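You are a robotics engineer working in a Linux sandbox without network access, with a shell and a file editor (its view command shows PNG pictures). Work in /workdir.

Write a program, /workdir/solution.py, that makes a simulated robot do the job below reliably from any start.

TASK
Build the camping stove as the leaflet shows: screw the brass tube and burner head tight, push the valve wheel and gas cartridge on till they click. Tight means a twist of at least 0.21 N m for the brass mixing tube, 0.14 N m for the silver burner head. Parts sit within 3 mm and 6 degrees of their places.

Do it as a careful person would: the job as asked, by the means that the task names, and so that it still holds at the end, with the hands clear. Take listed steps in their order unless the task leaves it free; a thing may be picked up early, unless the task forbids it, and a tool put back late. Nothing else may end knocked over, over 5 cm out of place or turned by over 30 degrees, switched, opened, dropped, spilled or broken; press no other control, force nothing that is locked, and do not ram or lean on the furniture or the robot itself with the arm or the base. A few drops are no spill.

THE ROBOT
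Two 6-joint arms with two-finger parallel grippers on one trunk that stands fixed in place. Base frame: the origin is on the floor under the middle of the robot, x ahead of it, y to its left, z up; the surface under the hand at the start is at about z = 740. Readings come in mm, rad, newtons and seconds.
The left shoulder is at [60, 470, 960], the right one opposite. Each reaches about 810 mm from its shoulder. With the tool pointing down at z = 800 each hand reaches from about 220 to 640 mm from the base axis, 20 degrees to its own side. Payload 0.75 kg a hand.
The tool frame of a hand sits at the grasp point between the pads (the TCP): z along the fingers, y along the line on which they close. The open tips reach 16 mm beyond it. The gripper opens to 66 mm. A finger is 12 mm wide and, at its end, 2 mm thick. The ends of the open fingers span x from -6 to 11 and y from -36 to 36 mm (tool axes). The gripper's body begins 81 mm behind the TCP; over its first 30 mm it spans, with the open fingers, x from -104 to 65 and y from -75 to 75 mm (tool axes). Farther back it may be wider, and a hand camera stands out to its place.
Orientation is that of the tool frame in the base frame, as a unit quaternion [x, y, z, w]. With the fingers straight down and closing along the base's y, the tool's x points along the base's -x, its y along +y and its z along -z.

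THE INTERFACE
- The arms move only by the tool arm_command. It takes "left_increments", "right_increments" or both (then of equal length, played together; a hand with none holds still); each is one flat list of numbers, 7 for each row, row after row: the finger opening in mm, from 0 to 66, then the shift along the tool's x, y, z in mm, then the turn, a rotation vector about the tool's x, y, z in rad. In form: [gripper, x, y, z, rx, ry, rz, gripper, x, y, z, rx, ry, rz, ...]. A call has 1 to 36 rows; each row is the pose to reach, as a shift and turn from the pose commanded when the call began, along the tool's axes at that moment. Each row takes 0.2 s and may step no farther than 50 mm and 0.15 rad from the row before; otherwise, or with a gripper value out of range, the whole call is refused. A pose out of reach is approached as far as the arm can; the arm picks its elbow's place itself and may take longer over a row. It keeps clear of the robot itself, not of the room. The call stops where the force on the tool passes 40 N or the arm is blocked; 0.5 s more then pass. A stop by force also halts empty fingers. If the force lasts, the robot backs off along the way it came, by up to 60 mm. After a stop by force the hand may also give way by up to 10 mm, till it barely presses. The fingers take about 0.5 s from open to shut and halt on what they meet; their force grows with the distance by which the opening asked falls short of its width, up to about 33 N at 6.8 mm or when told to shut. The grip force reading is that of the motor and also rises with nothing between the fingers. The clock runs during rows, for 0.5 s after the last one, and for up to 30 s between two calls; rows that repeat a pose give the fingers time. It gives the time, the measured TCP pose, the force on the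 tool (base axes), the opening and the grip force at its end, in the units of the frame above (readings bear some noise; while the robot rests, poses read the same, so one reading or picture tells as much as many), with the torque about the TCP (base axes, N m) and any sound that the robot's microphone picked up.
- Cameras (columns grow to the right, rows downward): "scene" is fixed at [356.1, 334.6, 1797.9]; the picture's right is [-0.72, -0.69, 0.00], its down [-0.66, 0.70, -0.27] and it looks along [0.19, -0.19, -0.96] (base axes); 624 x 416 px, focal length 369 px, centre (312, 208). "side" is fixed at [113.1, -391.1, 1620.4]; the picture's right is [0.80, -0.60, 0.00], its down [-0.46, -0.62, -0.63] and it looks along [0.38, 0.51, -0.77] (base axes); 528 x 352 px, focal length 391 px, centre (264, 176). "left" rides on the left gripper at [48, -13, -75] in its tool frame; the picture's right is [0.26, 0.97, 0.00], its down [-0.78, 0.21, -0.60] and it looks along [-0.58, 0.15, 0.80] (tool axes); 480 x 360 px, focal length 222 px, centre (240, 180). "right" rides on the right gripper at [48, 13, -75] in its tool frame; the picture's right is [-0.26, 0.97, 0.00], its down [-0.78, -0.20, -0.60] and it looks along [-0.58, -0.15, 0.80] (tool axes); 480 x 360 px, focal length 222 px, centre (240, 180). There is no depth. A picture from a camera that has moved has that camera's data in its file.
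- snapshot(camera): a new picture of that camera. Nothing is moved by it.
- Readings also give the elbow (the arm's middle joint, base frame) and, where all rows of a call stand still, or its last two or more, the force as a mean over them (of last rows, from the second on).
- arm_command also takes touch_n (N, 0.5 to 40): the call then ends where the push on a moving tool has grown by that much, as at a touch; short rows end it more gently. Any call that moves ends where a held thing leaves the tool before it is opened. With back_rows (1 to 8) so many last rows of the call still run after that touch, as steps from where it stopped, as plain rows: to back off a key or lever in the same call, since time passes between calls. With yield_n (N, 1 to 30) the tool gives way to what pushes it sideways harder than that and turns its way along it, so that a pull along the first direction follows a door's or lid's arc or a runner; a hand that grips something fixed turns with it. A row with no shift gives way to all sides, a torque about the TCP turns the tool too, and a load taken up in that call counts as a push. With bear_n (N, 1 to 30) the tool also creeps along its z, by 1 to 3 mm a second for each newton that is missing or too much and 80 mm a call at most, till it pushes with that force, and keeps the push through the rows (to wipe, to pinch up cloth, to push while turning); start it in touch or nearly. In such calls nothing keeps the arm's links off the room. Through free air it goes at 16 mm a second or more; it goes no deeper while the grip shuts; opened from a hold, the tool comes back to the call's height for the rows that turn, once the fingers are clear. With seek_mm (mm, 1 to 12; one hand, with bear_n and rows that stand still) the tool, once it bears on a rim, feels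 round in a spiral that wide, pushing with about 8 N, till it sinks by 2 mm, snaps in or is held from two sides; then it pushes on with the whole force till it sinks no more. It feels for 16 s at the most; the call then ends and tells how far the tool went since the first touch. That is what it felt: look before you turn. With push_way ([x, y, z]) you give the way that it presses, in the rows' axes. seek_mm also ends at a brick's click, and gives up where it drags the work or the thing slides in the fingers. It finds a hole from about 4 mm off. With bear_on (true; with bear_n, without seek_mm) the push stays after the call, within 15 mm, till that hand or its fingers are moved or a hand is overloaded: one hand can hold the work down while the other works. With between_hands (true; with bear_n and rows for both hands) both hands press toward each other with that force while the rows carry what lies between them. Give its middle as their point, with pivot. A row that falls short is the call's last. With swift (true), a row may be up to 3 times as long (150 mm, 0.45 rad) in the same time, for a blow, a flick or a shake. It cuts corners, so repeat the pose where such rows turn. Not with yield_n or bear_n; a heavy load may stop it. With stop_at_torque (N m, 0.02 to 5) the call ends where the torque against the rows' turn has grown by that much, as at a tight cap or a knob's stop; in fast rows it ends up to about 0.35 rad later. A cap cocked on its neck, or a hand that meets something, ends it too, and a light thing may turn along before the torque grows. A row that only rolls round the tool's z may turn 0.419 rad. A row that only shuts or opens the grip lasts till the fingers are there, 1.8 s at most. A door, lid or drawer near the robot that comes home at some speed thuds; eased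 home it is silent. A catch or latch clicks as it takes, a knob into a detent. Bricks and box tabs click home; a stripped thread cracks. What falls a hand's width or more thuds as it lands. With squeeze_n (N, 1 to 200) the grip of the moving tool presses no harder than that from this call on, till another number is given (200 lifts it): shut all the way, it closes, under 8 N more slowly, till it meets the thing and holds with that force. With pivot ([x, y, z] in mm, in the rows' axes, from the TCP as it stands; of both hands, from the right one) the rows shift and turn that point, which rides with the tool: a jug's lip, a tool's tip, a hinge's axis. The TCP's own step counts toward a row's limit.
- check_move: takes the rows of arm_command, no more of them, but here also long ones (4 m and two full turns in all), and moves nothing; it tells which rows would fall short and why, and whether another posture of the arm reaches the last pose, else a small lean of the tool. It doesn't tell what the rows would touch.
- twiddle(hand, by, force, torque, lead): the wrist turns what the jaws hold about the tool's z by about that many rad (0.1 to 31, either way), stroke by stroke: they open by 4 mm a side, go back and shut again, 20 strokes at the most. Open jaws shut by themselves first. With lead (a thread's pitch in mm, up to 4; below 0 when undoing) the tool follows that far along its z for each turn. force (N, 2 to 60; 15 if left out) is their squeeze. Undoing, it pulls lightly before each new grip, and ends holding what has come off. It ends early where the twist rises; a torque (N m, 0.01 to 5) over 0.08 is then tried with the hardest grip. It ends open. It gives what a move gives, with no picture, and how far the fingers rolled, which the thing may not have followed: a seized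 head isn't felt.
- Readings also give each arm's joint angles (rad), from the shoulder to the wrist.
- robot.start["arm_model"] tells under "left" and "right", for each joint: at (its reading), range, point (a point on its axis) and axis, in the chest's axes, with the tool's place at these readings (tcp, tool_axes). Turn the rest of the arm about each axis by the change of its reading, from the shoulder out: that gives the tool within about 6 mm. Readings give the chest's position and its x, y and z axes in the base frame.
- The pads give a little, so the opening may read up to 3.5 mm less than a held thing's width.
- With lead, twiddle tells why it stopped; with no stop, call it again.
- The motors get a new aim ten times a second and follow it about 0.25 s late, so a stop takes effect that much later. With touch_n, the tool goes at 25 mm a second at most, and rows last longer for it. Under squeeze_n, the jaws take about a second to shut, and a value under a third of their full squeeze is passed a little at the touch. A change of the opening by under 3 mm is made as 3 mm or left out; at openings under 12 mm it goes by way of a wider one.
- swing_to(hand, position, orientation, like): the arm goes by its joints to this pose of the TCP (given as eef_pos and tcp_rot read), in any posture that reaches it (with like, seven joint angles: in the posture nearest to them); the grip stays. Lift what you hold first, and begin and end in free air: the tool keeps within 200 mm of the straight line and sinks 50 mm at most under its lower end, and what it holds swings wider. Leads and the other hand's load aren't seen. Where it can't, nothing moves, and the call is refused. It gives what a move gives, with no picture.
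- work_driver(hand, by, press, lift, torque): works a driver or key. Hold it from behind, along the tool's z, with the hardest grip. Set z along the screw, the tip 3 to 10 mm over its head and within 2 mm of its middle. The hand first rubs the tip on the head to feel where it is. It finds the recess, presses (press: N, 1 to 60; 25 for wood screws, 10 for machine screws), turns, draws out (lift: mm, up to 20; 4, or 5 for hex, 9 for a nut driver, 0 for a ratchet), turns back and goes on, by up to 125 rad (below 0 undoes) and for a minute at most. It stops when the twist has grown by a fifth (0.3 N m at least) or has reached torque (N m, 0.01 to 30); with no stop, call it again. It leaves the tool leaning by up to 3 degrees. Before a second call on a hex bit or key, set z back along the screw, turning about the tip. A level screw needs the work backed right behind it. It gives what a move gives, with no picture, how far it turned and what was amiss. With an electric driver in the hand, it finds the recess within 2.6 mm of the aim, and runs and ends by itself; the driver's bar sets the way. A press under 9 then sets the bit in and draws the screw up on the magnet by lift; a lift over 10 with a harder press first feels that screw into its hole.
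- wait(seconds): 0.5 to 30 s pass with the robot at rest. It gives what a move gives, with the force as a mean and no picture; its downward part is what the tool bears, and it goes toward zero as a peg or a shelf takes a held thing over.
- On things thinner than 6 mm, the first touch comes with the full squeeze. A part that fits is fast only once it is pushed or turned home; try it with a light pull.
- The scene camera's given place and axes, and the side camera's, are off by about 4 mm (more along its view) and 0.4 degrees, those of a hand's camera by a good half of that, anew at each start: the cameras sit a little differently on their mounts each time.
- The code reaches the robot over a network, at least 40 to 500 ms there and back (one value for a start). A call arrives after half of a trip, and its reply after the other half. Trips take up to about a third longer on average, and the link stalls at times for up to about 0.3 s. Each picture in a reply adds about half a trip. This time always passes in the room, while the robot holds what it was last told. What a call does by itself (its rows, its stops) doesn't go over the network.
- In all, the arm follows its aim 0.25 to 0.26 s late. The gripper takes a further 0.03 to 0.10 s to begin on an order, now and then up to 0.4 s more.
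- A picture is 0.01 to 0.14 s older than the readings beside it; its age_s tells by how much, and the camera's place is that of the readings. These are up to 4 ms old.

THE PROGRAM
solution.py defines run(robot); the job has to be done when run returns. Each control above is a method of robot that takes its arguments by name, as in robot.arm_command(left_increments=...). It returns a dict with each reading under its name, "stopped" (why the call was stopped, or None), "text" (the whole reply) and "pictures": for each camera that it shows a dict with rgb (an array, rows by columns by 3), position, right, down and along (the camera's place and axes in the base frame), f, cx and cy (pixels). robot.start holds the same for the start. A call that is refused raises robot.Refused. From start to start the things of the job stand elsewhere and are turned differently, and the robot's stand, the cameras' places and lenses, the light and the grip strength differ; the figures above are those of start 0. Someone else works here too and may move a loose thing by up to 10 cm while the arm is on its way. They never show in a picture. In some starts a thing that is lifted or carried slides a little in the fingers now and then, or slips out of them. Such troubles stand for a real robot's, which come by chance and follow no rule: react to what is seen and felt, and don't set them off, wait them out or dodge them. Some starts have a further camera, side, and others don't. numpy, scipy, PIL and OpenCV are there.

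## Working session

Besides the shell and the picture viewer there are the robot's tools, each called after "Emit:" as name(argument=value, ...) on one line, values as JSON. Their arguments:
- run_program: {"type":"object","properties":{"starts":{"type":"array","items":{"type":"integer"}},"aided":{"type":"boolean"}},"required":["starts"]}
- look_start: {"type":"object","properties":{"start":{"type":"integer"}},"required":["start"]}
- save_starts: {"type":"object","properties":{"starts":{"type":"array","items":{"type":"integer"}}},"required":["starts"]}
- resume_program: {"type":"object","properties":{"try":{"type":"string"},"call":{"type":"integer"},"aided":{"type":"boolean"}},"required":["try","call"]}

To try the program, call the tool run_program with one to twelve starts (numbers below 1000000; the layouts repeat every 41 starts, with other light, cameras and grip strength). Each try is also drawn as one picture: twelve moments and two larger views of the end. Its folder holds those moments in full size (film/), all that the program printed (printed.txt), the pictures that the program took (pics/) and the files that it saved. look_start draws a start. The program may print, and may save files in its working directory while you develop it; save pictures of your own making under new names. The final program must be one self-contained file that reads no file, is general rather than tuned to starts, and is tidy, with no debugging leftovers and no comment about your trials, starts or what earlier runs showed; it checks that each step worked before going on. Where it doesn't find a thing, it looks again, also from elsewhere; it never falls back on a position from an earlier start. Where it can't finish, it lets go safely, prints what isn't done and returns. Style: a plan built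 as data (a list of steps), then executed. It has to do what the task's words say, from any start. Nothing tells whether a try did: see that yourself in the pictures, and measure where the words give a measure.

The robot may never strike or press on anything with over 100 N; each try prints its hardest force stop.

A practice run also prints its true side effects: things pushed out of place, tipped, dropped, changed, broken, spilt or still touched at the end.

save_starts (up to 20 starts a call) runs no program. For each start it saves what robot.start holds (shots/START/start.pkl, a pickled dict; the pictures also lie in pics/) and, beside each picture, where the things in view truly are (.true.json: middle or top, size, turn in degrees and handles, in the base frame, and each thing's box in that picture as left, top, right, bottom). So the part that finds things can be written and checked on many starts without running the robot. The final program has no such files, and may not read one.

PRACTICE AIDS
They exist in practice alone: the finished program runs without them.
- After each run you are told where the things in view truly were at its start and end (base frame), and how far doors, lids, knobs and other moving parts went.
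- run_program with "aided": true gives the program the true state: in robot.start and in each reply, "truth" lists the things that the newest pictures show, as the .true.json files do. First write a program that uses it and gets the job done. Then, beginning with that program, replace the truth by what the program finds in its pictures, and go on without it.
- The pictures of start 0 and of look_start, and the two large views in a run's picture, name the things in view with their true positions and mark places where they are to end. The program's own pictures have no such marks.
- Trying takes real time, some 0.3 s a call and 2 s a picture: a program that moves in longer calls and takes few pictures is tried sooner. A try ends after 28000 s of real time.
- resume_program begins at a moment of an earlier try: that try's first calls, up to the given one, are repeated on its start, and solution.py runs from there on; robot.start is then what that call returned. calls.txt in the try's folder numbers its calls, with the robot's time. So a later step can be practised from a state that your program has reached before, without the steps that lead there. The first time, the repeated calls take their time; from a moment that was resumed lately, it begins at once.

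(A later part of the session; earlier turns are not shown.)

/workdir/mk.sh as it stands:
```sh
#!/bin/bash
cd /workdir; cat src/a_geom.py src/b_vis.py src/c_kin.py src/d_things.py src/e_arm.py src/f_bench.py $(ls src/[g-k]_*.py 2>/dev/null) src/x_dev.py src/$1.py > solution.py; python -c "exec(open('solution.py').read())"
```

```bash
cd /workdir && cat src/a_geom.py src/b_vis.py src/c_kin.py; grep -E "RESULT|TROUBLE" runs/031_start8/notes.txt | cut -c1-200 | tail -22
```

```text
import itertools
from collections import namedtuple
from contextlib import suppress
from functools import cached_property, lru_cache

import cv2
import numpy as np
from scipy.linalg import block_diag
from scipy.spatial import ConvexHull
from scipy.spatial.transform import Rotation

# ---------------------------------------------------------------- poses (4 x 4, mm and rad)
EX, EY, EZ = np.eye(3)
DEG = np.pi / 180


def unit(v):
    return np.asarray(v, float) / np.linalg.norm(v)


def rot(v):
    """Rotation matrix of a rotation vector."""
    return cv2.Rodrigues(np.asarray(v, float))[0]


def rotvec(R):
    return Rotation.from_matrix(R[:3, :3]).as_rotvec()


def pose(p=(0, 0, 0), R=None):
    T = np.eye(4)
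    T[:3, 3] = p
    if R is not None:
        T[:3, :3] = R
    return T


def shift(x=0.0, y=0.0, z=0.0):
    return pose((x, y, z))


def turn(axis, angle):
    return pose(R=rot(np.asarray(axis) * angle))


def nudge(x):
    """Pose of a shift x[:3] and a rotation vector x[3:6]."""
    return pose(x[:3], rot(x[3:6]))


def gap(A, B):
    """Shift and rotation vector that lead from A to B, in the axes of A."""
    D = inv(A) @ B
    return np.r_[D[:3, 3], rotvec(D)]


def inv(T):
    return pose(-T[:3, :3].T @ T[:3, 3], T[:3, :3].T)


def put(T, points):
    return np.asarray(points, float) @ T[:3, :3].T + T[:3, 3]


def wrap(a, period=2 * np.pi):
    return (a + period / 2) % period - period / 2


def ring(radius, n, z=0.0, phase=0.0):
    a = phase + np.arange(n) * 2 * np.pi / n
    return np.c_[radius * np.cos(a), radius * np.sin(a), np.full(n, z)]


def oblong(x, y, z):
    """Corners of a level rectangle with half sides x and y."""
    return np.array([[x, y, z], [-x, y, z], [-x, -y, z], [x, -y, z]], float)


# ---------------------------------------------------------------- shapes
class Shape:
    """A rigid form: edges and round sides that show, and convex blocks that hide and collide."""

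    def __init__(self, step=2.5):
        self.step = step
        self.edges = np.zeros((0, 2, 3))
        self.cones = []
        self.blocks = []
        self.skin = np.zeros((0, 3))

    def _points(self, points, tangents):
        self.edges = np.concatenate([self.edges, np.stack([points, tangents], 1)])
        return self

    def line(self, a, b):
        a, b = np.asarray(a, float), np.asarray(b, float)
        n = max(1, int(np.linalg.norm(b - a) / self.step + 0.137))
        t = (np.arange(n)[:, None] + 0.75) / (n + 0.5)
        return self._points(a + t * (b - a), np.tile(unit(b - a), (n, 1)))

    def loop(self, corners):
        for a, b in zip(corners, np.roll(corners, -1, 0)):
            self.line(a, b)
        return self

    def circle(self, radius, z):
        n = max(10, int(2 * np.pi * radius / self.step + 0.137))
        return self._points(ring(radius, n, z), ring(1, n, 0, np.pi / 2))

    def block(self, *corners):
        corners = np.vstack(corners)
        hull = ConvexHull(corners)
        middle = corners.mean(0)
        radius = np.linalg.norm(corners - middle, axis=1).max()
        self.blocks.append((np.unique(hull.equations.round(4), axis=0), middle, radius))
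        skin, step = [self.skin, corners], max(3.0, radius / 10)
        for face, (ends, others) in enumerate(zip(hull.simplices, hull.neighbors)):
            for k, other in enumerate(others):
                if other > face and hull.equations[face, :3] @ hull.equations[other, :3] < 0.9999:
                    a, b = corners[np.delete(ends, k)]
                    skin.append(np.linspace(a, b, int(np.linalg.norm(b - a) / step) + 2)[1:-1])
        self.skin = np.vstack(skin)
        return self

    def prism(self, top, foot, foot_edges=True):
        self.loop(top).block(top, foot)
        for a, b in zip(top, foot):
            self.line(a, b)
        return self.loop(foot) if foot_edges else self

    def box(self, x, y, z, foot_edges=True):
        """A box between the given pairs of bounds."""
        flat = np.array([[x[1], y[1]], [x[0], y[1]], [x[0], y[0]], [x[1], y[0]]], float)
        return self.prism(np.c_[flat, [z[1]] * 4], np.c_[flat, [z[0]] * 4], foot_edges)

    def rounded_box(self, x, y, z, r):
        """A box with rounded edges, which show only where they are its outline."""
        low, high = np.array([x, y, z], float).T + [[r], [-r]]
        inner = np.array([[a, b, c] for a in (low[0], high[0]) for b in (low[1], high[1]) for c in (low[2], high[2])])
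        for i, j in [(i, i + k) for k in (1, 2, 4) for i in range(8) if not i & k]:
            self.cones.append((inner[i], r, inner[j], r))
        return self.block(*[inner + r * np.sign(inner - inner.mean(0)) * d for d in np.eye(3)])

    def cone(self, r0, z0, r1, z1, rims=(True, True), solid=True):
        """A round piece about z, with its two rims as edges."""
        self.cones.append((np.array([0, 0, z0], float), r0, np.array([0, 0, z1], float), r1))
        for r, z, shown in ((r0, z0, rims[0]), (r1, z1, rims[1])):
            if shown:
                self.circle(r, z)
        n = 16 if max(r0, r1) < 25 else 32
        return self.block(ring(r0, n, z0), ring(r1, n, z1)) if solid else self

    def add(self, other, T=np.eye(4), edges=True):
        R = T[:3, :3]
        if edges:
            self._points(put(T, other.edges[:, 0]), other.edges[:, 1] @ R.T)
            self.cones += [(put(T, a), ra, put(T, b), rb) for a, ra, b, rb in other.cones]
        for planes, middle, radius in other.blocks:
            n = planes[:, :3] @ R.T
            self.blocks.append((np.c_[n, planes[:, 3] - n @ T[:3, 3]], put(T, middle), radius))
        self.skin = np.vstack([self.skin, put(T, other.skin)])
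        return self

    def outline(self, eye):
        """Edge points and tangents, with the outlines of the round sides as seen from eye."""
        extra = Shape(self.step)
        for a, ra, b, rb in self.cones:
            height = np.linalg.norm(b - a)
            axis = (b - a) / height
            along = (eye - a) @ axis
            out = eye - a - along * axis
            c = (ra + (rb - ra) * along / height) / max(np.linalg.norm(out), 1e-6)
            if abs(c) < 0.98:
                for sign in (1, -1):
                    d = c * unit(out) + sign * np.sqrt(1 - c * c) * np.cross(axis, unit(out))
                    extra.line(a + ra * d, b + rb * d)
        both = np.concatenate([self.edges, extra.edges])
        return both[:, 0], both[:, 1]

    def hides(self, eye, points, grow=-0.15):
        """Which of the points lie behind or in a block, grown by so many mm, as seen from eye."""
        hidden = np.zeros(len(points), bool)
        rays = points - eye
        lengths = np.linalg.norm(rays, axis=1)
        for planes, middle, radius in self.blocks:
            radius += 2 * abs(grow)
            along = rays @ (middle - eye) / lengths
            near = np.flatnonzero(~hidden & ((middle - eye) @ (middle - eye) - along ** 2 < radius ** 2))
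            if not len(near):
                continue
            start = planes[:, :3] @ eye + planes[:, 3] - grow
            slope = rays[near] @ planes[:, :3].T
            slope[np.abs(slope) < 1e-9] = 1e-9
            t = -start / slope
            enter = np.where(slope < 0, t, 0).max(1).clip(0)
            hidden[near] = enter < np.where(slope > 0, t, 1).min(1).clip(None, 1)
        return hidden

    def distance(self, points, limit):
        """How far the nearest of the points is from the blocks, up to limit; negative inside."""
        for planes, middle, radius in self.blocks:
            near = points[((points - middle) ** 2).sum(1) < (radius + max(limit, 0)) ** 2]
            if len(near):
                limit = min(limit, (near @ planes[:, :3].T + planes[:, 3]).max(1).min())
        return limit

    @cached_property
    def ball(self):
        """Middle and radius of a sphere round the blocks."""
        middle = (self.skin.min(0) + self.skin.max(0)) / 2
        return middle, np.linalg.norm(self.skin - middle, axis=1).max()


def apart(a, A, b, B, limit):
    """The distance between the shapes a and b in the poses A and B, up to limit."""
    if np.linalg.norm(put(A, a.ball[0]) - put(B, b.ball[0])) > a.ball[1] + b.ball[1] + limit:
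        return limit
    for one, other, T in ((a, b, inv(B) @ A), (b, a, inv(A) @ B)):
        points = put(T, one.skin)
        points = points[((points - other.ball[0]) ** 2).sum(1) < (other.ball[1] + max(limit, 0)) ** 2]
        if len(points):
            limit = other.distance(points, limit)
    return limit


# ---------------------------------------------------------------- pictures
class Picture:
    """A camera picture with the means to find edges in it. Camera axes: right, down, along."""

    def __init__(self, shot):
        self.rgb = np.asarray(shot["rgb"])[..., :3]
        self.f = float(shot["f"])
        self.centre = np.array([shot["cx"] - 0.5, shot["cy"] - 0.5])
        axes = np.array([shot["right"], shot["down"], shot["along"]], float).T
        self.given = pose(shot["position"], Rotation.from_matrix(axes).as_matrix())
        self.size = np.array(self.rgb.shape[1::-1])
        self.smooth = cv2.GaussianBlur(self.rgb.astype(np.float32), (0, 0), 0.6)
        grey = self.rgb.mean(2).astype(np.float32)
        self.grain = float(np.median(np.abs(cv2.Laplacian(grey, cv2.CV_32F)))) / 3
        self._maps = {}

    def project(self, points):
        return self.centre + self.f * points[..., :2] / np.maximum(points[..., 2:], 1.0)

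    def ray(self, pixel):
        return np.r_[(np.asarray(pixel) - self.centre) / self.f, 1.0]

    def sample(self, pixels, image=None):
        pixels = pixels.astype(np.float32)
        image = self.smooth if image is None else image
        return cv2.remap(image, pixels[..., 0], pixels[..., 1], cv2.INTER_LINEAR,
                         borderMode=cv2.BORDER_REPLICATE)

    def faint(self, brightness):
        """The change per pixel that is half way to a clear edge."""
        return 1.0 + 0.7 * self.grain + 0.035 * brightness

    def edge_maps(self, blur):
        """Edge evidence for 8 directions of the edge's normal, spread over blur pixels."""
        if blur not in self._maps:
            gx, gy = (cv2.Sobel(self.smooth, cv2.CV_32F, dx, 1 - dx) / 8 for dx in (1, 0))
            xx, xy, yy = (gx * gx).mean(2), (gx * gy).mean(2), (gy * gy).mean(2)
            angle = 0.5 * np.arctan2(2 * xy, xx - yy)
            power = xx + yy
            power /= power + (1.5 * self.faint(self.smooth.mean(2))) ** 2
            maps = []
            for k in range(8):
                m = (power * np.cos(angle - k * np.pi / 8) ** 8).astype(np.float32)
                m = cv2.GaussianBlur(m, (0, 0), blur) - cv2.GaussianBlur(m, (0, 0), 3 * blur + 3)
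                maps.append(m)
            self._maps[blur] = np.array(maps)
        return self._maps[blur]

    def evidence(self, pixels, normals, blur):
        """The evidence for edges with these normals (edge, 2) at these pixels (edge, 2, trial)."""
        bins = np.rint(np.arctan2(normals[:, 1], normals[:, 0]) * 8 / np.pi).astype(int) % 8
        u, v = (np.rint(pixels[:, k]).astype(int).clip(0, self.size[k] - 1) for k in (0, 1))
        return self.edge_maps(blur)[bins[:, None], v, u]

    def edges_across(self, pixels, normals, reach):
        """Offsets and strengths (0 to 1) of the edges along each normal; strength 0 where none."""
        offsets = np.arange(-reach - 1, reach + 1.01, 0.5)
        tangents = normals[:, ::-1] * [1, -1]
        base = pixels[:, None] + offsets[:, None] * normals[:, None]
        profile = sum(self.sample(base + t * tangents[:, None]) for t in (-1.6, -0.8, 0, 0.8, 1.6)) / 5
        change = np.sqrt(((profile[:, 2:] - profile[:, :-2]) ** 2).mean(2))
        a, b, c = change[:, :-2], change[:, 1:-1], change[:, 2:]
        peak = (b > a) & (b >= c)
        where = offsets[2:-2] + 0.25 * (c - a) / np.maximum(2 * b - a - c, 1e-6) * peak
        strength = b ** 2 / (b ** 2 + self.faint(profile[:, 2:-2].mean(2)) ** 2)
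        nearby = cv2.dilate(b, np.ones((1, 11), np.uint8))
        return where, strength * peak * (b / np.maximum(nearby, 1e-6))


class Fit:
    """Fits a shape to the edges in a picture.

    The shape's pose in the camera is T @ nudge(x), where x is expected near zero with the
    covariance prior. screens lists what may hide it, as (shape, pose in the camera, margin).
    """

    def __init__(self, picture, shape, T, prior, screens=()):
        self.picture, self.shape, self.start, self.screens = picture, shape, T, screens
        self.prior = self.cov = prior
        self.stiffness = np.linalg.inv(prior)
        self.x = np.zeros(6)
        self.support, self.count = 0.0, 0

    @property
    def T(self):
        return self.start @ nudge(self.x)

    @property
    def surprise(self):
        """How many standard deviations the result lies from what was expected."""
        return np.sqrt(self.x @ self.stiffness @ self.x)

    def visible(self):
        """The edge points in view, with their tangents."""
        picture, T = self.picture, self.T
        eye = inv(T)[:3, 3]
        points, tangents = self.shape.outline(eye)
        local = put(T, points)
        pixels = picture.project(local)
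        keep = (local[:, 2] > 25) & (pixels > 4).all(1) & (pixels < picture.size - 5).all(1)
        keep &= np.abs((tangents @ T[:3, :3].T * local).sum(1)) < 0.97 * np.linalg.norm(local, axis=1)
        # Far edges are thinned to about one point in two pixels.
        density = np.minimum(1, self.shape.step * picture.f / local[keep, 2] / 2)
        keep[keep] = np.diff(np.floor(np.r_[0, np.cumsum(density)])) > 0
        keep[keep] = ~self.shape.hides(eye, points[keep])
        for other, S, margin in self.screens:
            back = inv(S)
            keep[keep] = ~other.hides(back[:3, 3], put(back, local[keep]), margin)
        self.count = int(keep.sum())
        return points[keep], tangents[keep]

    def linear(self, points, tangents):
        """The points' pixels, the normals of their edges, and how the pixels move with x."""
        project, T = self.picture.project, self.T
        pixels = project(put(T, points))
        along = project(put(T, points + 0.01 * tangents)) - pixels
        normals = along[:, ::-1] * [1, -1] / np.maximum(np.linalg.norm(along, axis=1)[:, None], 1e-9)
        slopes = [project(put(self.start @ nudge(self.x + d), points)) - pixels for d in 1e-5 * np.eye(6)]
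        return pixels, normals, np.stack(slopes, -1) / 1e-5

    def search(self, tries=600):
        """Random search over the prior, from coarse to fine, for the most edge evidence."""
        rng = np.random.default_rng(1)
        scatter = self.prior
        for blur in (10, 6, 3, 1.5):
            pixels, normals, slopes = self.linear(*self.visible())
            if self.count < 8:
                break
            if np.median(np.einsum("nij,jk,nik->n", slopes, self.prior, slopes)) < (0.7 * blur) ** 2:
                continue
            pick = rng.permutation(len(pixels))[:300]
            origin = self.x
            for _ in range(4):
                trial = rng.multivariate_normal(self.x, scatter, tries, method="eigh")
                trial[0] = self.x
                at = pixels[pick, :, None] + slopes[pick] @ (trial - origin).T
                score = self.picture.evidence(at, normals[pick], blur).sum(0) * blur / 2
                score -= 0.02 * np.einsum("ni,ij,nj->n", trial, self.stiffness, trial)
                best = trial[np.argsort(-score)[:tries // 16]]
                self.x = best[0]
                away = best - self.x
                scatter = 0.8 * away.T @ away / len(best) + 0.2 * scatter
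            scatter = scatter + 0.01 * self.prior
        return self

    def refine(self, widths=(2, 1.4, 1, 0.7, 0.7)):
        """Robust least squares on the nearest edges, in ever narrower bands."""
        for n, width in enumerate(widths):
            if n % 2 == 0:
                seen = self.visible()
            if self.count < 8:
                self.x, self.cov, self.support = np.zeros(6), self.prior, 0.0
                break
            pixels, normals, slopes = self.linear(*seen)
            where, strength = self.picture.edges_across(pixels, normals, np.ceil(2.5 * width + 1))
            J, step = np.einsum("ni,nij->nj", normals, slopes), np.zeros(6)
            for _ in range(4):
                like = (strength * np.exp(-0.5 * ((where - (J @ step)[:, None]) / width) ** 2)) ** 2
                total = like.sum(1) + 1e-9
                share = total / (total + 0.1)
                weight = share * 0.3 / width ** 2
                self.cov = np.linalg.inv(self.stiffness + J.T @ (weight[:, None] * J))
                step = self.cov @ (J.T @ (weight * (like * where).sum(1) / total) - self.stiffness @ self.x)
            self.x = self.x + step
            self.support = share.mean()
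        return self


# ---------------------------------------------------------------- kinematics
class Chain:
    """One arm: waist, shoulder, elbow, forearm roll, wrist bend, wrist roll."""

    USED = [0, 1, 3, 4, 5, 6]
    CRANK = 0.196  # the upper arm leans forward by this at a reading of zero

    def __init__(self, start, side):
        model = start["arm_model"][side]
        points = np.array(model["point"])
        self.shoulder = np.array(start["chest position"]).round() + points[1]
        self.upper = np.linalg.norm(points[3] - points[1])
        self.fore = np.linalg.norm(points[5] - points[3])
        self.hand = np.linalg.norm(model["tcp"] - points[5])
        mirror = np.sign(model["axis"][0][2])
        self.signs = np.array([mirror, 1, 1, mirror, 1, mirror])
        self.low, self.high = np.array(model["range"])[self.USED].T

    def frames(self, q):
        """The frames of the six joints (each turned by its joint) and of the tool."""
        a = q * self.signs
        steps = [(self.shoulder, EZ), ((0, 0, 0), EY),
                 (self.upper * np.array([np.sin(self.CRANK), 0, np.cos(self.CRANK)]), EY),
                 ((0, 0, self.fore), EZ), ((0, 0, 0), EY), ((0, 0, 0), EZ)]
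        T, out = np.eye(4), []
        for (offset, axis), angle in zip(steps, a):
            T = T @ pose(offset, rot(axis * angle))
            out.append(T)
        return out + [T @ shift(z=self.hand)]

    def tool(self, q):
        return self.frames(q)[-1]

    def jacobian(self, q):
        """Shift of the TCP and turn of the tool (base axes) for each joint."""
        frames = self.frames(q)
        axes = np.array([F[:3, k] * s for F, k, s in zip(frames, (2, 1, 1, 2, 1, 2), self.signs)])
        levers = frames[-1][:3, 3] - np.array([F[:3, 3] for F in frames[:6]])
        return np.vstack([np.cross(axes, levers).T, axes.T])

    def torques(self, q):
        """The torques of the arm's own weight on shoulder and elbow (N m)."""
        frames = self.frames(q)
        reach = np.array([(put(frames[k], (0, 0, z)) - self.shoulder) @ frames[0][:3, 0]
                          for k, z in ((1, 150), (2, 100), (5, 70), (2, 0))])
        return 0.0095 * np.array([reach[:3].sum(), reach[1:3].sum() - 2 * reach[3]])

    def stretch(self, T):
        """Distance from the shoulder to the wrist."""
        return np.linalg.norm(T[:3, 3] - self.hand * T[:3, 2] - self.shoulder)

    def easy(self, q):
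        """Whether a posture keeps well off the joints' ends and off the arm's singular postures."""
        inside = (q > self.low + 0.06).all() and (q < self.high - 0.06).all()
        return inside and q[4] > 0.12 and q[2] > 0.4 and np.linalg.norm((self.frames(q)[4][:3, 3] - self.shoulder)[:2]) > 200

    def solve(self, T, near=None):
        """Joint angles for a tool pose, elbow up; a pose too far away gives a straight arm."""
        w = T[:3, 3] - self.hand * T[:3, 2] - self.shoulder
        d = np.linalg.norm(w)
        bend = np.arccos(np.clip((d * d - self.upper ** 2 - self.fore ** 2) / (2 * self.upper * self.fore), -1, 1))
        lean = np.arccos(w[2] / d) - np.arctan2(self.fore * np.sin(bend), self.upper + self.fore * np.cos(bend))
        waist = np.arctan2(w[1], w[0])
        M = (rot(EZ * waist) @ rot(EY * (lean + bend))).T @ T[:3, :3]
        wrist = [np.arctan2(M[1, 2], M[0, 2]), np.arccos(np.clip(M[2, 2], -1, 1)), np.arctan2(M[2, 1], -M[2, 0])]
        q = np.r_[waist, lean - self.CRANK, bend + self.CRANK, wrist] * self.signs
        if near is not None:
            if abs(wrap(q[3] - near[3])) > np.pi / 2:
                q[3:] = q[3] + np.pi, -q[4], q[5] + np.pi
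            q = near + wrap(q - near)
        return q
[398] RESULT pot arm 1 hop [1.54 1.76] 12 115.9 at [-3.09  0.05  1.35] slid [ 2.03  0.64 -2.24]
[430] RESULT pot arm 1 seek [1.54 1.76] 0 24.7 at [ 5.02  0.87 11.78] slid [ 0.38  0.25 -0.49]
[517] RESULT pot arm 1 hop [0.49 1.85] 8 80.6 at [-3.13  0.66  3.59] slid [ 1.42  0.36 -1.55]
[545] RESULT pot arm 1 seek [0.49 1.85] 0 21.3 at [ 6.22  1.42 12.13] slid [-0.17 -0.11  0.23]
[562] RESULT pot arm 1 hop [-3.01  2.4 ] 1 9.4 at [-5.36  1.29  1.06] slid [ 0.45  0.08 -0.45]
[577] RESULT pot arm 1 seek [-3.01  2.4 ] 1 7.5 at [0.91 0.38 1.36] slid [-2.19  0.38  2.34]
[598] TROUBLE there is no free way for the left hand
[662] RESULT petal 3 hop [-1.59 -1.83] 1 3.9 at [-1.61 -0.78  4.75] slid [0.01 0.11 0.07]
[693] RESULT petal 3 seek [-1.59 -1.83] 1 24.1 at [1.31 1.03 0.02] slid [ 0.03  0.08 -0.05]
[728] RESULT petal 3 hop [-0.63  2.3 ] 3 28.3 at [-0.63 -0.58  3.04] slid [-0.1  -0.26  0.18]
[760] RESULT petal 3 seek [-0.63  2.3 ] 1 25.2 at [-0.32 -0.24  0.21] slid [ 0.03  0.3  -0.12]
[785] RESULT petal 3 hop [ 2.88 -2.45] 2 17.6 at [ 1.84 -5.02  4.53] slid [0.01 0.04 0.04]
[804] RESULT petal 3 seek [ 2.88 -2.45] 1 11.8 at [-2.45 -4.75  1.24] slid [ 0.16 -0.09 -0.16]
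```

```bash
cd /workdir && ./mk.sh e14 && grep -n "STEP pot arm 1" runs/031_start8/notes.txt; awk '/STEP pot arm 1/{f=1} f{print}' runs/031_start8/notes.txt | head -75 | cut -c1-170; cat vf.py; cat ins.py
```

```text
96:[238] STEP pot arm 1
[238] STEP pot arm 1
[238] direct 1.34 stretch 574.88 tilt 30.0
  l look n359 sup0.82 z0.8 [-0.62 -2.22 -0.23 -0.03  0.01 -0.09] #44
  l look n276 sup0.84 z0.7 [ 0.01 -0.13 -0.09  0.02 -0.05  0.01] #45
[266] pick left pot arm 1 gap 2.2 off [ 0.24  0.78 -0.55 -0.14 -0.06  0.32]
  l look n81 sup0.84 z1.8 [ 1.57 -0.16 -0.14  0.04  0.12  0.1 ] #46
  l body n258 sup0.77 z0.6 [-0.03 -0.07 -0.1   0.04 -0.04  0.19] #46
  l dish n104 sup0.78 z0.2 [ 0.01  0.02  0.   -0.02 -0.   -0.08] #46
  l near n56 sup0.77 z1.2 [-0.06  0.06  0.12 -0.09  1.39  0.16] #46
  l far n42 sup0.72 z1.7 [-8.18  0.17 -0.42  0.16  2.52  0.19] #46
[279]   toward [0. 0.] 16 -> [-1.93 -1.03 10.1   0.17  0.68  0.11] [ 14.4 -19.6  -2.1]
[284]   settled [-0.92  0.74 12.07]
[285]   toward [0. 0.] 6 -> [ 1.85 -1.24 11.79 -0.23 -0.55 -0.09] [ 3.6 -4.4  6.1]
[287]   toward [0. 0.] 2 -> [ 3.46 -1.9  11.55 -0.3  -1.29 -0.61] [  7.6 -11.    9.3]
[289]   push 7 -> [-2.83 -0.65 11.15 -1.04  0.94  0.66] [-7.4  9.9 10. ]
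[290]   toward [ 1.85 -1.24] 16.79 -> [ 0.07  0.57 15.97  0.15  0.46  0.14] [-12.5  17.    0.2]
[294]   settled [-0.89  0.52 14.71]
[296]   toward [-1.01  0.57] 6.79 -> [ 0.79 -0.42 11.24  0.08 -0.38  0.07] [ 14.5 -18.9  -2.6]
[297]   toward [-1.01  0.57] 2.79 -> [ 2.75 -1.43 11.41 -0.46 -0.71 -0.16] [ 1.  -1.4  5.8]
[299]   toward [ 0.79 -0.42] 16.24 -> [-0.69  0.33 11.15  0.08  0.36 -0.02] [-1.5  2.6  0. ]
[303]   settled [-3.69  2.38 12.3 ]
[305]   toward [-2.15  0.77] 6.24 -> [-2.36 -0.43 10.92 -0.   -0.38  0.08] [-0.3 -0.3  3.6]
[307]   toward [-2.15  0.77] 2.24 -> [-0.11 -1.19 11.16 -0.18 -0.96 -0.18] [-6.7  8.6  6.9]
[308]   toward [-2.36 -0.43] 15.92 -> [-6.71 -0.26  8.04  0.24  0.98  0.28] [-4.9  5.1  1.6]
[313]   settled [-1.14  1.64 14.04]
[315]   toward [-0.65  1.19] 5.92 -> [ 0.37 -0.27 11.19 -0.32 -0.27  0.2 ] [-2.1  1.9  5.3]
[317]   toward [-0.65  1.19] 1.92 -> [ 3.31 -0.1  11.28 -0.02 -1.09 -0.19] [ 4.1 -7.9  8.3]
[319]   toward [ 0.37 -0.27] 16.19 -> [-1.69  0.39 11.31  0.22  0.54  0.14] [-12.9  16.   -0.1]
  l look n76 sup0.83 z0.7 [0.21 0.16 0.04 0.07 0.01 0.02] #47
  l body n298 sup0.73 z1.2 [ 0.21  0.15  0.44 -0.1  -0.03  0.04] #47
  l dish n123 sup0.77 z0.5 [ 0.12 -0.   -0.01 -0.02 -0.02 -0.07] #47
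  l near n54 sup0.78 z0.9 [ 1.77 -0.03  0.25 -0.02 -1.84 -0.21] #47
  l far n54 sup0.79 z0.6 [ 3.5  -0.04  0.12 -0.05 -3.6  -0.09] #47
[324]   settled [-1.09 -0.19 14.36]
[326]   toward [-1.86 -0.34] 6.19 -> [-0.85 -0.76 10.89 -0.08 -0.24 -0.08] [-12.1  13.8   4.2]
[328]   toward [-1.86 -0.34] 2.19 -> [ 2.28 -2.11 10.96 -0.34 -0.9  -0.3 ] [ 2.  -2.6  7.9]
[329]   toward [-0.85 -0.76] 15.89 -> [-0.13  1.31 17.16  0.12 -0.08 -0.01] [ 0.7 -0.7 -6.3]
[334]   settled [ 1.69  0.87 14.03]
[335]   toward [1.36 1.46] 5.89 -> [ 3.34 -0.42 11.19  0.01 -0.61 -0.14] [-3.2  2.3  6. ]
[337]   toward [1.36 1.46] 1.89 -> [ 6.17 -1.31 11.35 -0.37 -1.22 -0.3 ] [-8.  10.9  4.8]
[339]   toward [ 3.34 -0.42] 16.19 -> [ 3.48  0.66 16.25  0.18  0.09 -0.27] [-13.1  17.4  -1.1]
[343]   settled [ 0.52  2.28 16.05]
[346]   toward [-0.81  2.72] 6.19 -> [ 0.45  2.52 11.78 -0.16 -0.61 -0.07] [ 15.4 -21.   -1.5]
[347]   toward [-0.81  2.72] 2.19 -> [ 3.12  1.08 11.78 -0.29 -1.06 -0.19] [-5.8  6.2  7.3]
[349]   toward [0.45 2.52] 16.78 -> [-0.13  2.88 11.71  0.33  0.22 -0.14] [-13.1  16.1  -0.1]
[354]   settled [-5.42  3.1  13.91]
[356]   toward [-2.43  2.12] 6.78 -> [-0.25  2.26 11.78 -0.12 -0.55 -0.12] [-8.7 10.9  6.5]
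[357]   toward [-2.43  2.12] 2.78 -> [ 2.04  1.33 11.92 -0.24 -1.16 -0.4 ] [-6.8  9.6  8.6]
[359]   toward [-0.25  2.26] 16.78 -> [-1.4   0.52 15.08 -0.17  0.27 -0.25] [-13.7  17.9  -0.2]
  l look n75 sup0.84 z0.5 [ 0.03  0.15  0.04  0.06 -0.01 -0.02] #48
  l body n318 sup0.75 z0.4 [ 0.17 -0.04 -0.11 -0.   -0.05  0.01] #48
  l dish n139 sup0.78 z0.3 [ 0.06  0.01 -0.01 -0.01 -0.01 -0.14] #48
  l near n54 sup0.82 z0.3 [ 0.36  0.05  0.24  0.05 -0.53 -0.02] #48
  l far n38 sup0.66 z2.9 [-8.65  0.17 -0.36  0.13 -3.18  0.21] #48
[362]   settled [-1.75 -1.56 14.46]
[364]   toward [-1.65 -1.88] 6.78 -> [ 0.62 -1.48 11.3  -0.32 -0.5  -0.34] [-5.1  6.1  5.6]
[366]   toward [-1.65 -1.88] 2.78 -> [ 0.88 -1.59 11.24 -0.27 -0.7  -0.06] [-0.2  0.1  9. ]
[367]   toward [ 0.62 -1.48] 16.3 -> [-0.7  -1.45 12.97  0.07  0.14  0.11] [-12.4  17.4   0.6]
[372]   settled [-1.29  1.53 12.04]
[373]   toward [0.52 1.12] 6.3 -> [ 2.03 -1.15 11.39 -0.24 -0.39  0.12] [ 10.9 -14.   -2.5]
[375]   toward [0.52 1.12] 2.3 -> [ 4.13 -1.91 11.42 -0.41 -0.99 -0.15] [-0.3 -0.5 10.2]
[377]   toward [ 2.03 -1.15] 16.39 -> [ 1.04  0.78 12.19 -0.15  0.46  0.17] [-11.   15.5  -1.1]
[381]   settled [ 0.86  3.3  16.14]
[383]   toward [1.13 2.17] 6.39 -> [ 3.73  1.09 12.11 -0.01 -0.6  -0.24] [ 0.6 -0.1  7.7]
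[385]   toward [1.13 2.17] 2.39 -> [ 4.8  -0.29 11.42 -0.2  -0.99 -0.19] [ 0.4 -0.9 10.8]
[387]   toward [3.73 1.09] 17.11 -> [ 3.97  1.26 14.74 -0.23  0.29  0.16] [-13.9  18.8  -0.9]
[391]   settled [-2.12 -2.02 15.1 ]
[393]   toward [-4.06 -0.71] 7.11 -> [-2.29 -0.67 10.53 -0.11 -0.13 -0.3 ] [ 15.3 -19.3  -1.5]
[395]   toward [-4.06 -0.71] 3.11 -> [-4.63 -1.71  1.35  0.01  0.17 -0.45] [ 1.8 -3.7  3.1]
[398]   toward [-1.54  0.02] 27 -> [-2.7   0.56 24.98 -0.07  0.15  0.  ] [ 4.9 -6.3 -6.6]
  l look n79 sup0.85 z0.7 [0.21 0.14 0.03 0.03 0.03 0.01] #49
  l body n324 sup0.74 z2.1 [-1.08 -0.37 -0.22  0.   -0.04  0.62] #49
  l dish n141 sup0.80 z0.8 [ 0.14  0.06  0.   -0.02 -0.02 -0.3 ] #49
  l near n54 sup0.77 z0.1 [-0.09  0.02  0.13 -0.02  0.11 -0.01] #49
  l far n38 sup0.68 z2.9 [-9.55  0.22 -0.29  0.15 -2.12  0.27] #49
"""python vf.py RUN i j k ... [crop=x0,y0,x1,y1] : overlays of logged fits"""
exec(open('dv.py').read())
a=sys.argv[2:]; o=dict(x.split('=') for x in a if '=' in x); R=recs(sys.argv[1])
ps=[R[int(i)] for i in a if '=' not in i]
showfits(ps,cols=int(o.get('cols',3)),s=int(o.get('s',400)) if 'crop' not in o else float(o.get('s',3)),crop=eval(o['crop']) if 'crop' in o else 'auto',skip=o.get('skip','look,far,body').split(','))
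"""python ins.py RUN : insertion tries per step"""
import sys,glob,re,numpy as np
for d in sorted(glob.glob(f'runs/{sys.argv[1]}*')):
    out=[]; cur=None
    for l in open(d+'/notes.txt'):
        m=re.match(r'\[(\d+)\] STEP (.*)',l)
        if m:
            n=m[2].replace('pot arm ','a').replace('petal ','p')[:4]
            if not cur or cur['n']!=n: cur=dict(n=n,e=[],tries=0,st=0,tilt=0,last=99); out.append(cur)
        m=re.match(r'\[\d+\] direct \S+ stretch (\S+) tilt (\S+)',l)
        if m: cur['st'],cur['tilt']=float(m[1]),float(m[2])
        m=re.match(r'\[\d+\]\s+toward \[(.*?)\] (\S+) -> \[(.*?)\]',l)
        if m:
            aim=np.r_[np.array(m[1].split(),float),float(m[2])]; at=np.array(m[3].split(),float)[:3]
            if cur['last']-aim[2]==4 and aim[2]>9: cur['e'].append(at-aim); cur['tries']+=1
            cur['last']=aim[2]
    print(d[-7:],' '.join(f"{c['n']}:{c['tries']}({c['st']:.0f},{c['tilt']:.0f},{np.sqrt(np.mean(np.square(c['e']))*3) if c['e'] else 0:.1f})" for c in out))
```

```bash
cd /workdir && python vf.py 031_start8 46 47 49 crop=130,0,350,170 s=2.5 && cat dv.py | head -50
```

```text
"""offline helpers, second generation"""
import json, pickle, glob, sys, time
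for f in sorted(glob.glob('/workdir/src/[a-k]_*.py')): exec(open(f).read())
_s=open('/workdir/dev.py').read(); exec(_s[_s.index('def loadpic'):_s.index('def fitpix')])
_s=open('/workdir/ba.py').read(); exec(_s[_s.index('MOUNT='):])
np.set_printoptions(precision=2,suppress=True,linewidth=170)
def TRACE(*a): pass
def rundir(run): return sorted(glob.glob(f'/workdir/runs/{run}*'))[-1]
def recs(run,tags=None):
    out=[]
    for i,r in enumerate(pickle.load(open(rundir(run)+'/log.pkl','rb'))):
        if tags is None or any(r['tag'].startswith(t) for t in tags):
            h,w=r['rgb'].shape[:2]
            p=Picture(dict(rgb=r['rgb'],f=r['f'],cx=w/2,cy=h/2,right=EX,down=EY,along=EZ,position=(0,0,0))); p.__dict__.update({k:v for k,v in r.items() if k not in('rgb','f')}); p.i=i; out.append(p)
    return out
def hands(p): return [(finger_shape(round(p.gap)),inv(p.cam)@p.tool,2.5)]
def label(im,t): cv2.putText(im,t,(3,12),0,.45,(255,0,255),1); return im
def showfits(ps,cols=4,s=400,crop='auto',out='/workdir/v/a.png',skip=('look',),gamma=.7):
    ims=[]
    for p in ps:
        sets=[(f[2],COL[i%5]) for i,f in enumerate(p.fits) if f[0] not in skip and len(f[2])]
        ims.append(label(draw(p,sets,s,crop if sets else None,gamma=gamma),f'{p.i} {p.tag} '+' '.join(f'{f[3]:.2f}' for f in p.fits)))
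    tile(ims,cols,out)
```

View /workdir/v/a.png

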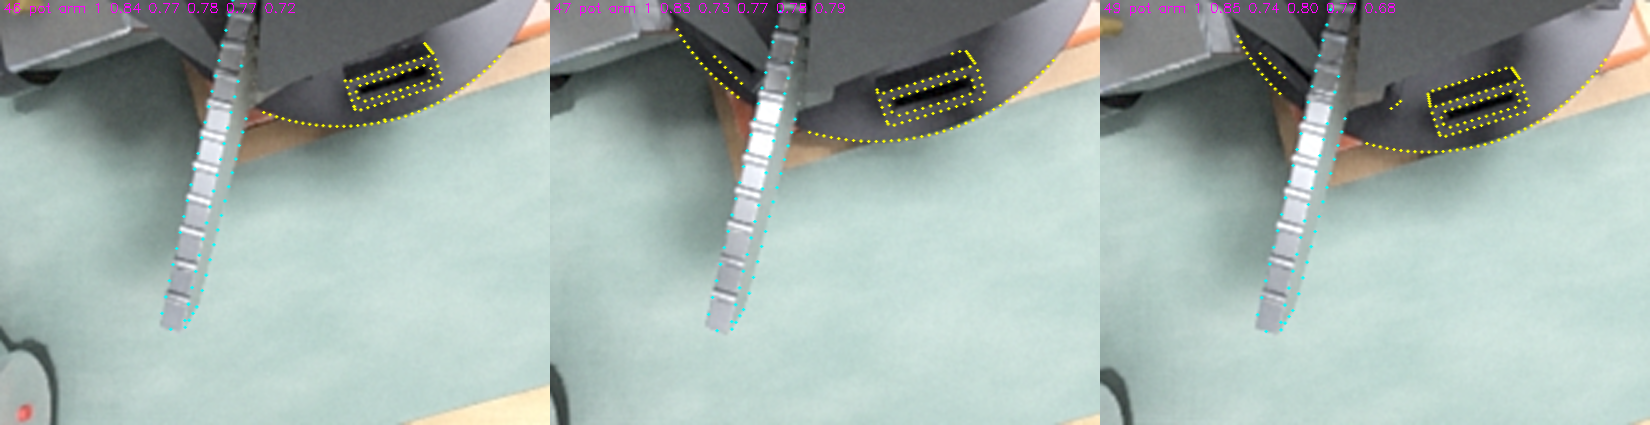

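```bash
cd /workdir && cat t4.py; cat mk2.sh; python ins.py 030; python ins.py 029; grep -h "slipped\|isn't where" runs/*/notes.txt | cut -c1-120 | head
```

```text
"""planning-only feasibility: python t4.py STARTS"""
exec(open('dv.py').read())
_s=open('src/x_dev.py').read(); exec(_s[_s.index('def truthof'):_s.index('def tell')]); BENCH=[None]
class Rob:
    def __init__(s,n):
        s.start=pickle.load(open(f'shots/{n}/start.pkl','rb')); T=json.load(open(f'shots/{n}/pics/000_scene.true.json'))['things']
        names={t['name'] for t in T}
        s.start['truth']=T+[t for t in json.load(open(f'shots/{n}/pics/000_side.true.json'))['things'] if t['name'] not in names]
import os
TH=float(os.environ.get('TH',0))
def setup(n):
    B=aided(Rob(n)); B.boss=B.true[:2,3].copy(); B.true=B.true@shift(165,-500)@turn(EZ,TH*DEG)@shift(-165,500); P=Planner(B); T=B.things
    for a in B.arms: a.board=B.true; a.q=a.chain.solve(shift(290,np.sign(a.chain.shoulder[1])*490,1040)@DOWN)
    for k,X in enumerate(PETAL_RACKS): T[f'petal {k+1}'].rest=X
    for k,X in enumerate(ARM_RACKS): T[f'pot arm {k+1}'].rest=X
    return B,P,T
def d(w): 
    t=w.arm.tool(w.q); return f'{w.arm.side[0]}{np.degrees(np.arccos(-t[2,2])):.0f}'
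def best(o): return (lambda w:f'{d(w)}:{w.cost:.1f}')(min(o.values(),key=lambda w:w.cost)) if o else 'NONE'
if __name__=='__main__':
  for n in map(int,sys.argv[1:]):
    B,P,T=setup(n); t0=time.time(); out=[]
    for name,bearer,seat,finish,options in PLAN:
        t=T[name]; S=Seat(T[bearer],*seat)
        a=P.options(t,t.T,LIFT); b=P.options(t,S.T,S.T[:3,2]*(S.rim+8)+S.lift); c,_,w=P.direct(a,b)
        az=np.degrees(np.arctan2(S.T[1,3],S.T[0,3]))%360
        s=f"{name[:3]}{f'{az:.0f}' if name[0]=='p' else ''} "+(f'{d(w)}:{c:.1f}' if w else '--')
        if c>4: s+=f'[{best(a)}>{best(b)}'+(f' R{(P.meeting if SORTS[t.shape].flat else P.halt)(t,a,b)[0]:.1f}' if a and b else '')+']'
        t.lay(S.bearer,FIRM,S.T)
        if 'twist' in options:
            c2,w2,span=P.stroke(t)
            if c2>5: c=9; s+=f' S{d(w2)}:{c2:.1f},{span:.1f}' if w2 else ' S--'
        if c>3: out.append(s)
    print(n,B.boss,' | '.join(out),f'{time.time()-t0:.0f}s',flush=True)
#!/bin/bash
export OMP_NUM_THREADS=1; k=0
for n in "$@"; do k=$((k+1)); mkdir -p v/m$k; (cd v/m$k; ln -sf ../../shots ../../solution.py .; python ../../mock.py $n; grep -E "relay|TROUBLE|Error|pull|line" notes.txt | cut -c1-150 | head -24) > v/o$k.txt 2>&1 & done; wait; for j in $(seq $k); do cat v/o$j.txt; done
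_start0 dish:1(531,10,2.5) tube:1(532,10,1.6) head:1(535,10,0.9) whee:0(579,30,0.0) a1:1(541,20,2.5) a2:1(543,0,1.8) a3:1(550,10,1.1) p1:1(576,40,2.9) p2:1(570,10,4.2) p3:1(456,10,1.4) p4:1(441,10,1.5) p5:1(562,50,2.2) p6:1(519,10,1.5) cart:0(516,76,0.0)
start17 dish:1(443,20,1.2) tube:1(478,10,1.3) head:1(518,0,3.8) whee:0(545,10,0.0) a1:1(523,10,1.1) a2:2(495,0,0.9) a3:1(506,0,2.1) p1:1(559,39,3.7) p2:22(560,3,3.2)
start20 dish:1(562,20,2.2) tube:2(524,10,1.6) head:1(561,20,1.8) whee:0(554,0,0.0) a1:1(565,10,0.9) a2:1(529,0,2.1) a3:1(553,0,2.6) p1:1(473,30,1.5) p2:1(579,10,1.9) p3:2(458,10,1.9) p4:2(438,0,2.1) p5:1(576,30,1.9) p6:1(534,0,2.8) cart:0(466,91,0.0)
_start8 dish:1(547,20,2.3) tube:1(543,20,5.2) head:1(547,20,3.0) whee:0(518,10,0.0) a1:14(584,27,2.0)
start17 dish:1(469,20,2.9) tube:1(479,10,2.5) head:1(519,0,0.6) whee:0(543,10,0.0) a1:0(522,10,0.0) a2:2(491,0,0.7) a3:1(506,0,1.1) p1:1(560,40,6.6) p2:0(515,10,0.0) p3:0(400,10,0.0) p4:0(386,10,0.0) p5:0(571,20,0.0) p6:0(509,0,0.0)
start18 dish:1(573,30,1.5) tube:1(516,0,0.9) head:1(565,30,2.5) whee:0(552,10,0.0) a1:2(489,0,1.6) a2:1(511,0,1.6) a3:1(558,0,1.6) p1:1(497,0,1.7) p2:1(563,20,1.3) p3:0(526,30,0.0)
start20 dish:1(561,20,2.1) tube:1(524,10,1.1) head:2(561,20,1.9) whee:0(553,0,0.0) a1:0(528,0,0.0) a2:1(553,0,4.4) a3:1(565,10,1.4) p1:1(532,0,1.1) p2:1(570,30,3.7) p3:0(485,30,0.0)
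start22 dish:1(576,30,4.0) tube:1(566,30,5.7) head:1(517,0,1.5) whee:0(557,10,0.0) a1:1(487,0,1.2) a2:1(506,0,0.7) a3:1(556,0,1.9) p1:1(493,0,1.5) p2:1(557,20,2.5) p3:0(527,30,0.0)
start34 dish:1(486,10,0.8) tube:1(509,0,2.3) head:1(513,0,1.1) whee:0(501,20,0.0) a1:1(554,0,3.0) a2:1(490,0,0.9) a3:1(509,0,1.0) p1:0(560,40,0.0)
start37 dish:1(454,10,1.9) tube:1(443,10,0.4) head:1(483,0,0.5) whee:0(557,20,0.0) a1:1(525,0,1.5) a2:1(456,0,1.9) a3:2(471,0,1.5) p1:2(577,20,2.4) p2:5(520,0,2.1) p3:2(369,10,2.3) p4:1(352,10,1.9) p5:1(557,10,2.0) p6:1(473,0,1.7) cart:0(469,75,0.0)
[113] TROUBLE dish the dish isn't where it was
[904] TROUBLE pot arm 1 the pot arm 1 isn't where it was
[1154] TROUBLE petal 2 the petal 2 isn't where it was
[1171] TROUBLE petal 3 the petal 3 isn't where it was
[1186] TROUBLE petal 4 the petal 4 isn't where it was
[1209] TROUBLE petal 5 the petal 5 isn't where it was
[1219] TROUBLE petal 6 the petal 6 isn't where it was
[860] TROUBLE pot arm 1 the pot arm 1 isn't where it was
[636] TROUBLE head the head isn't where it was
```

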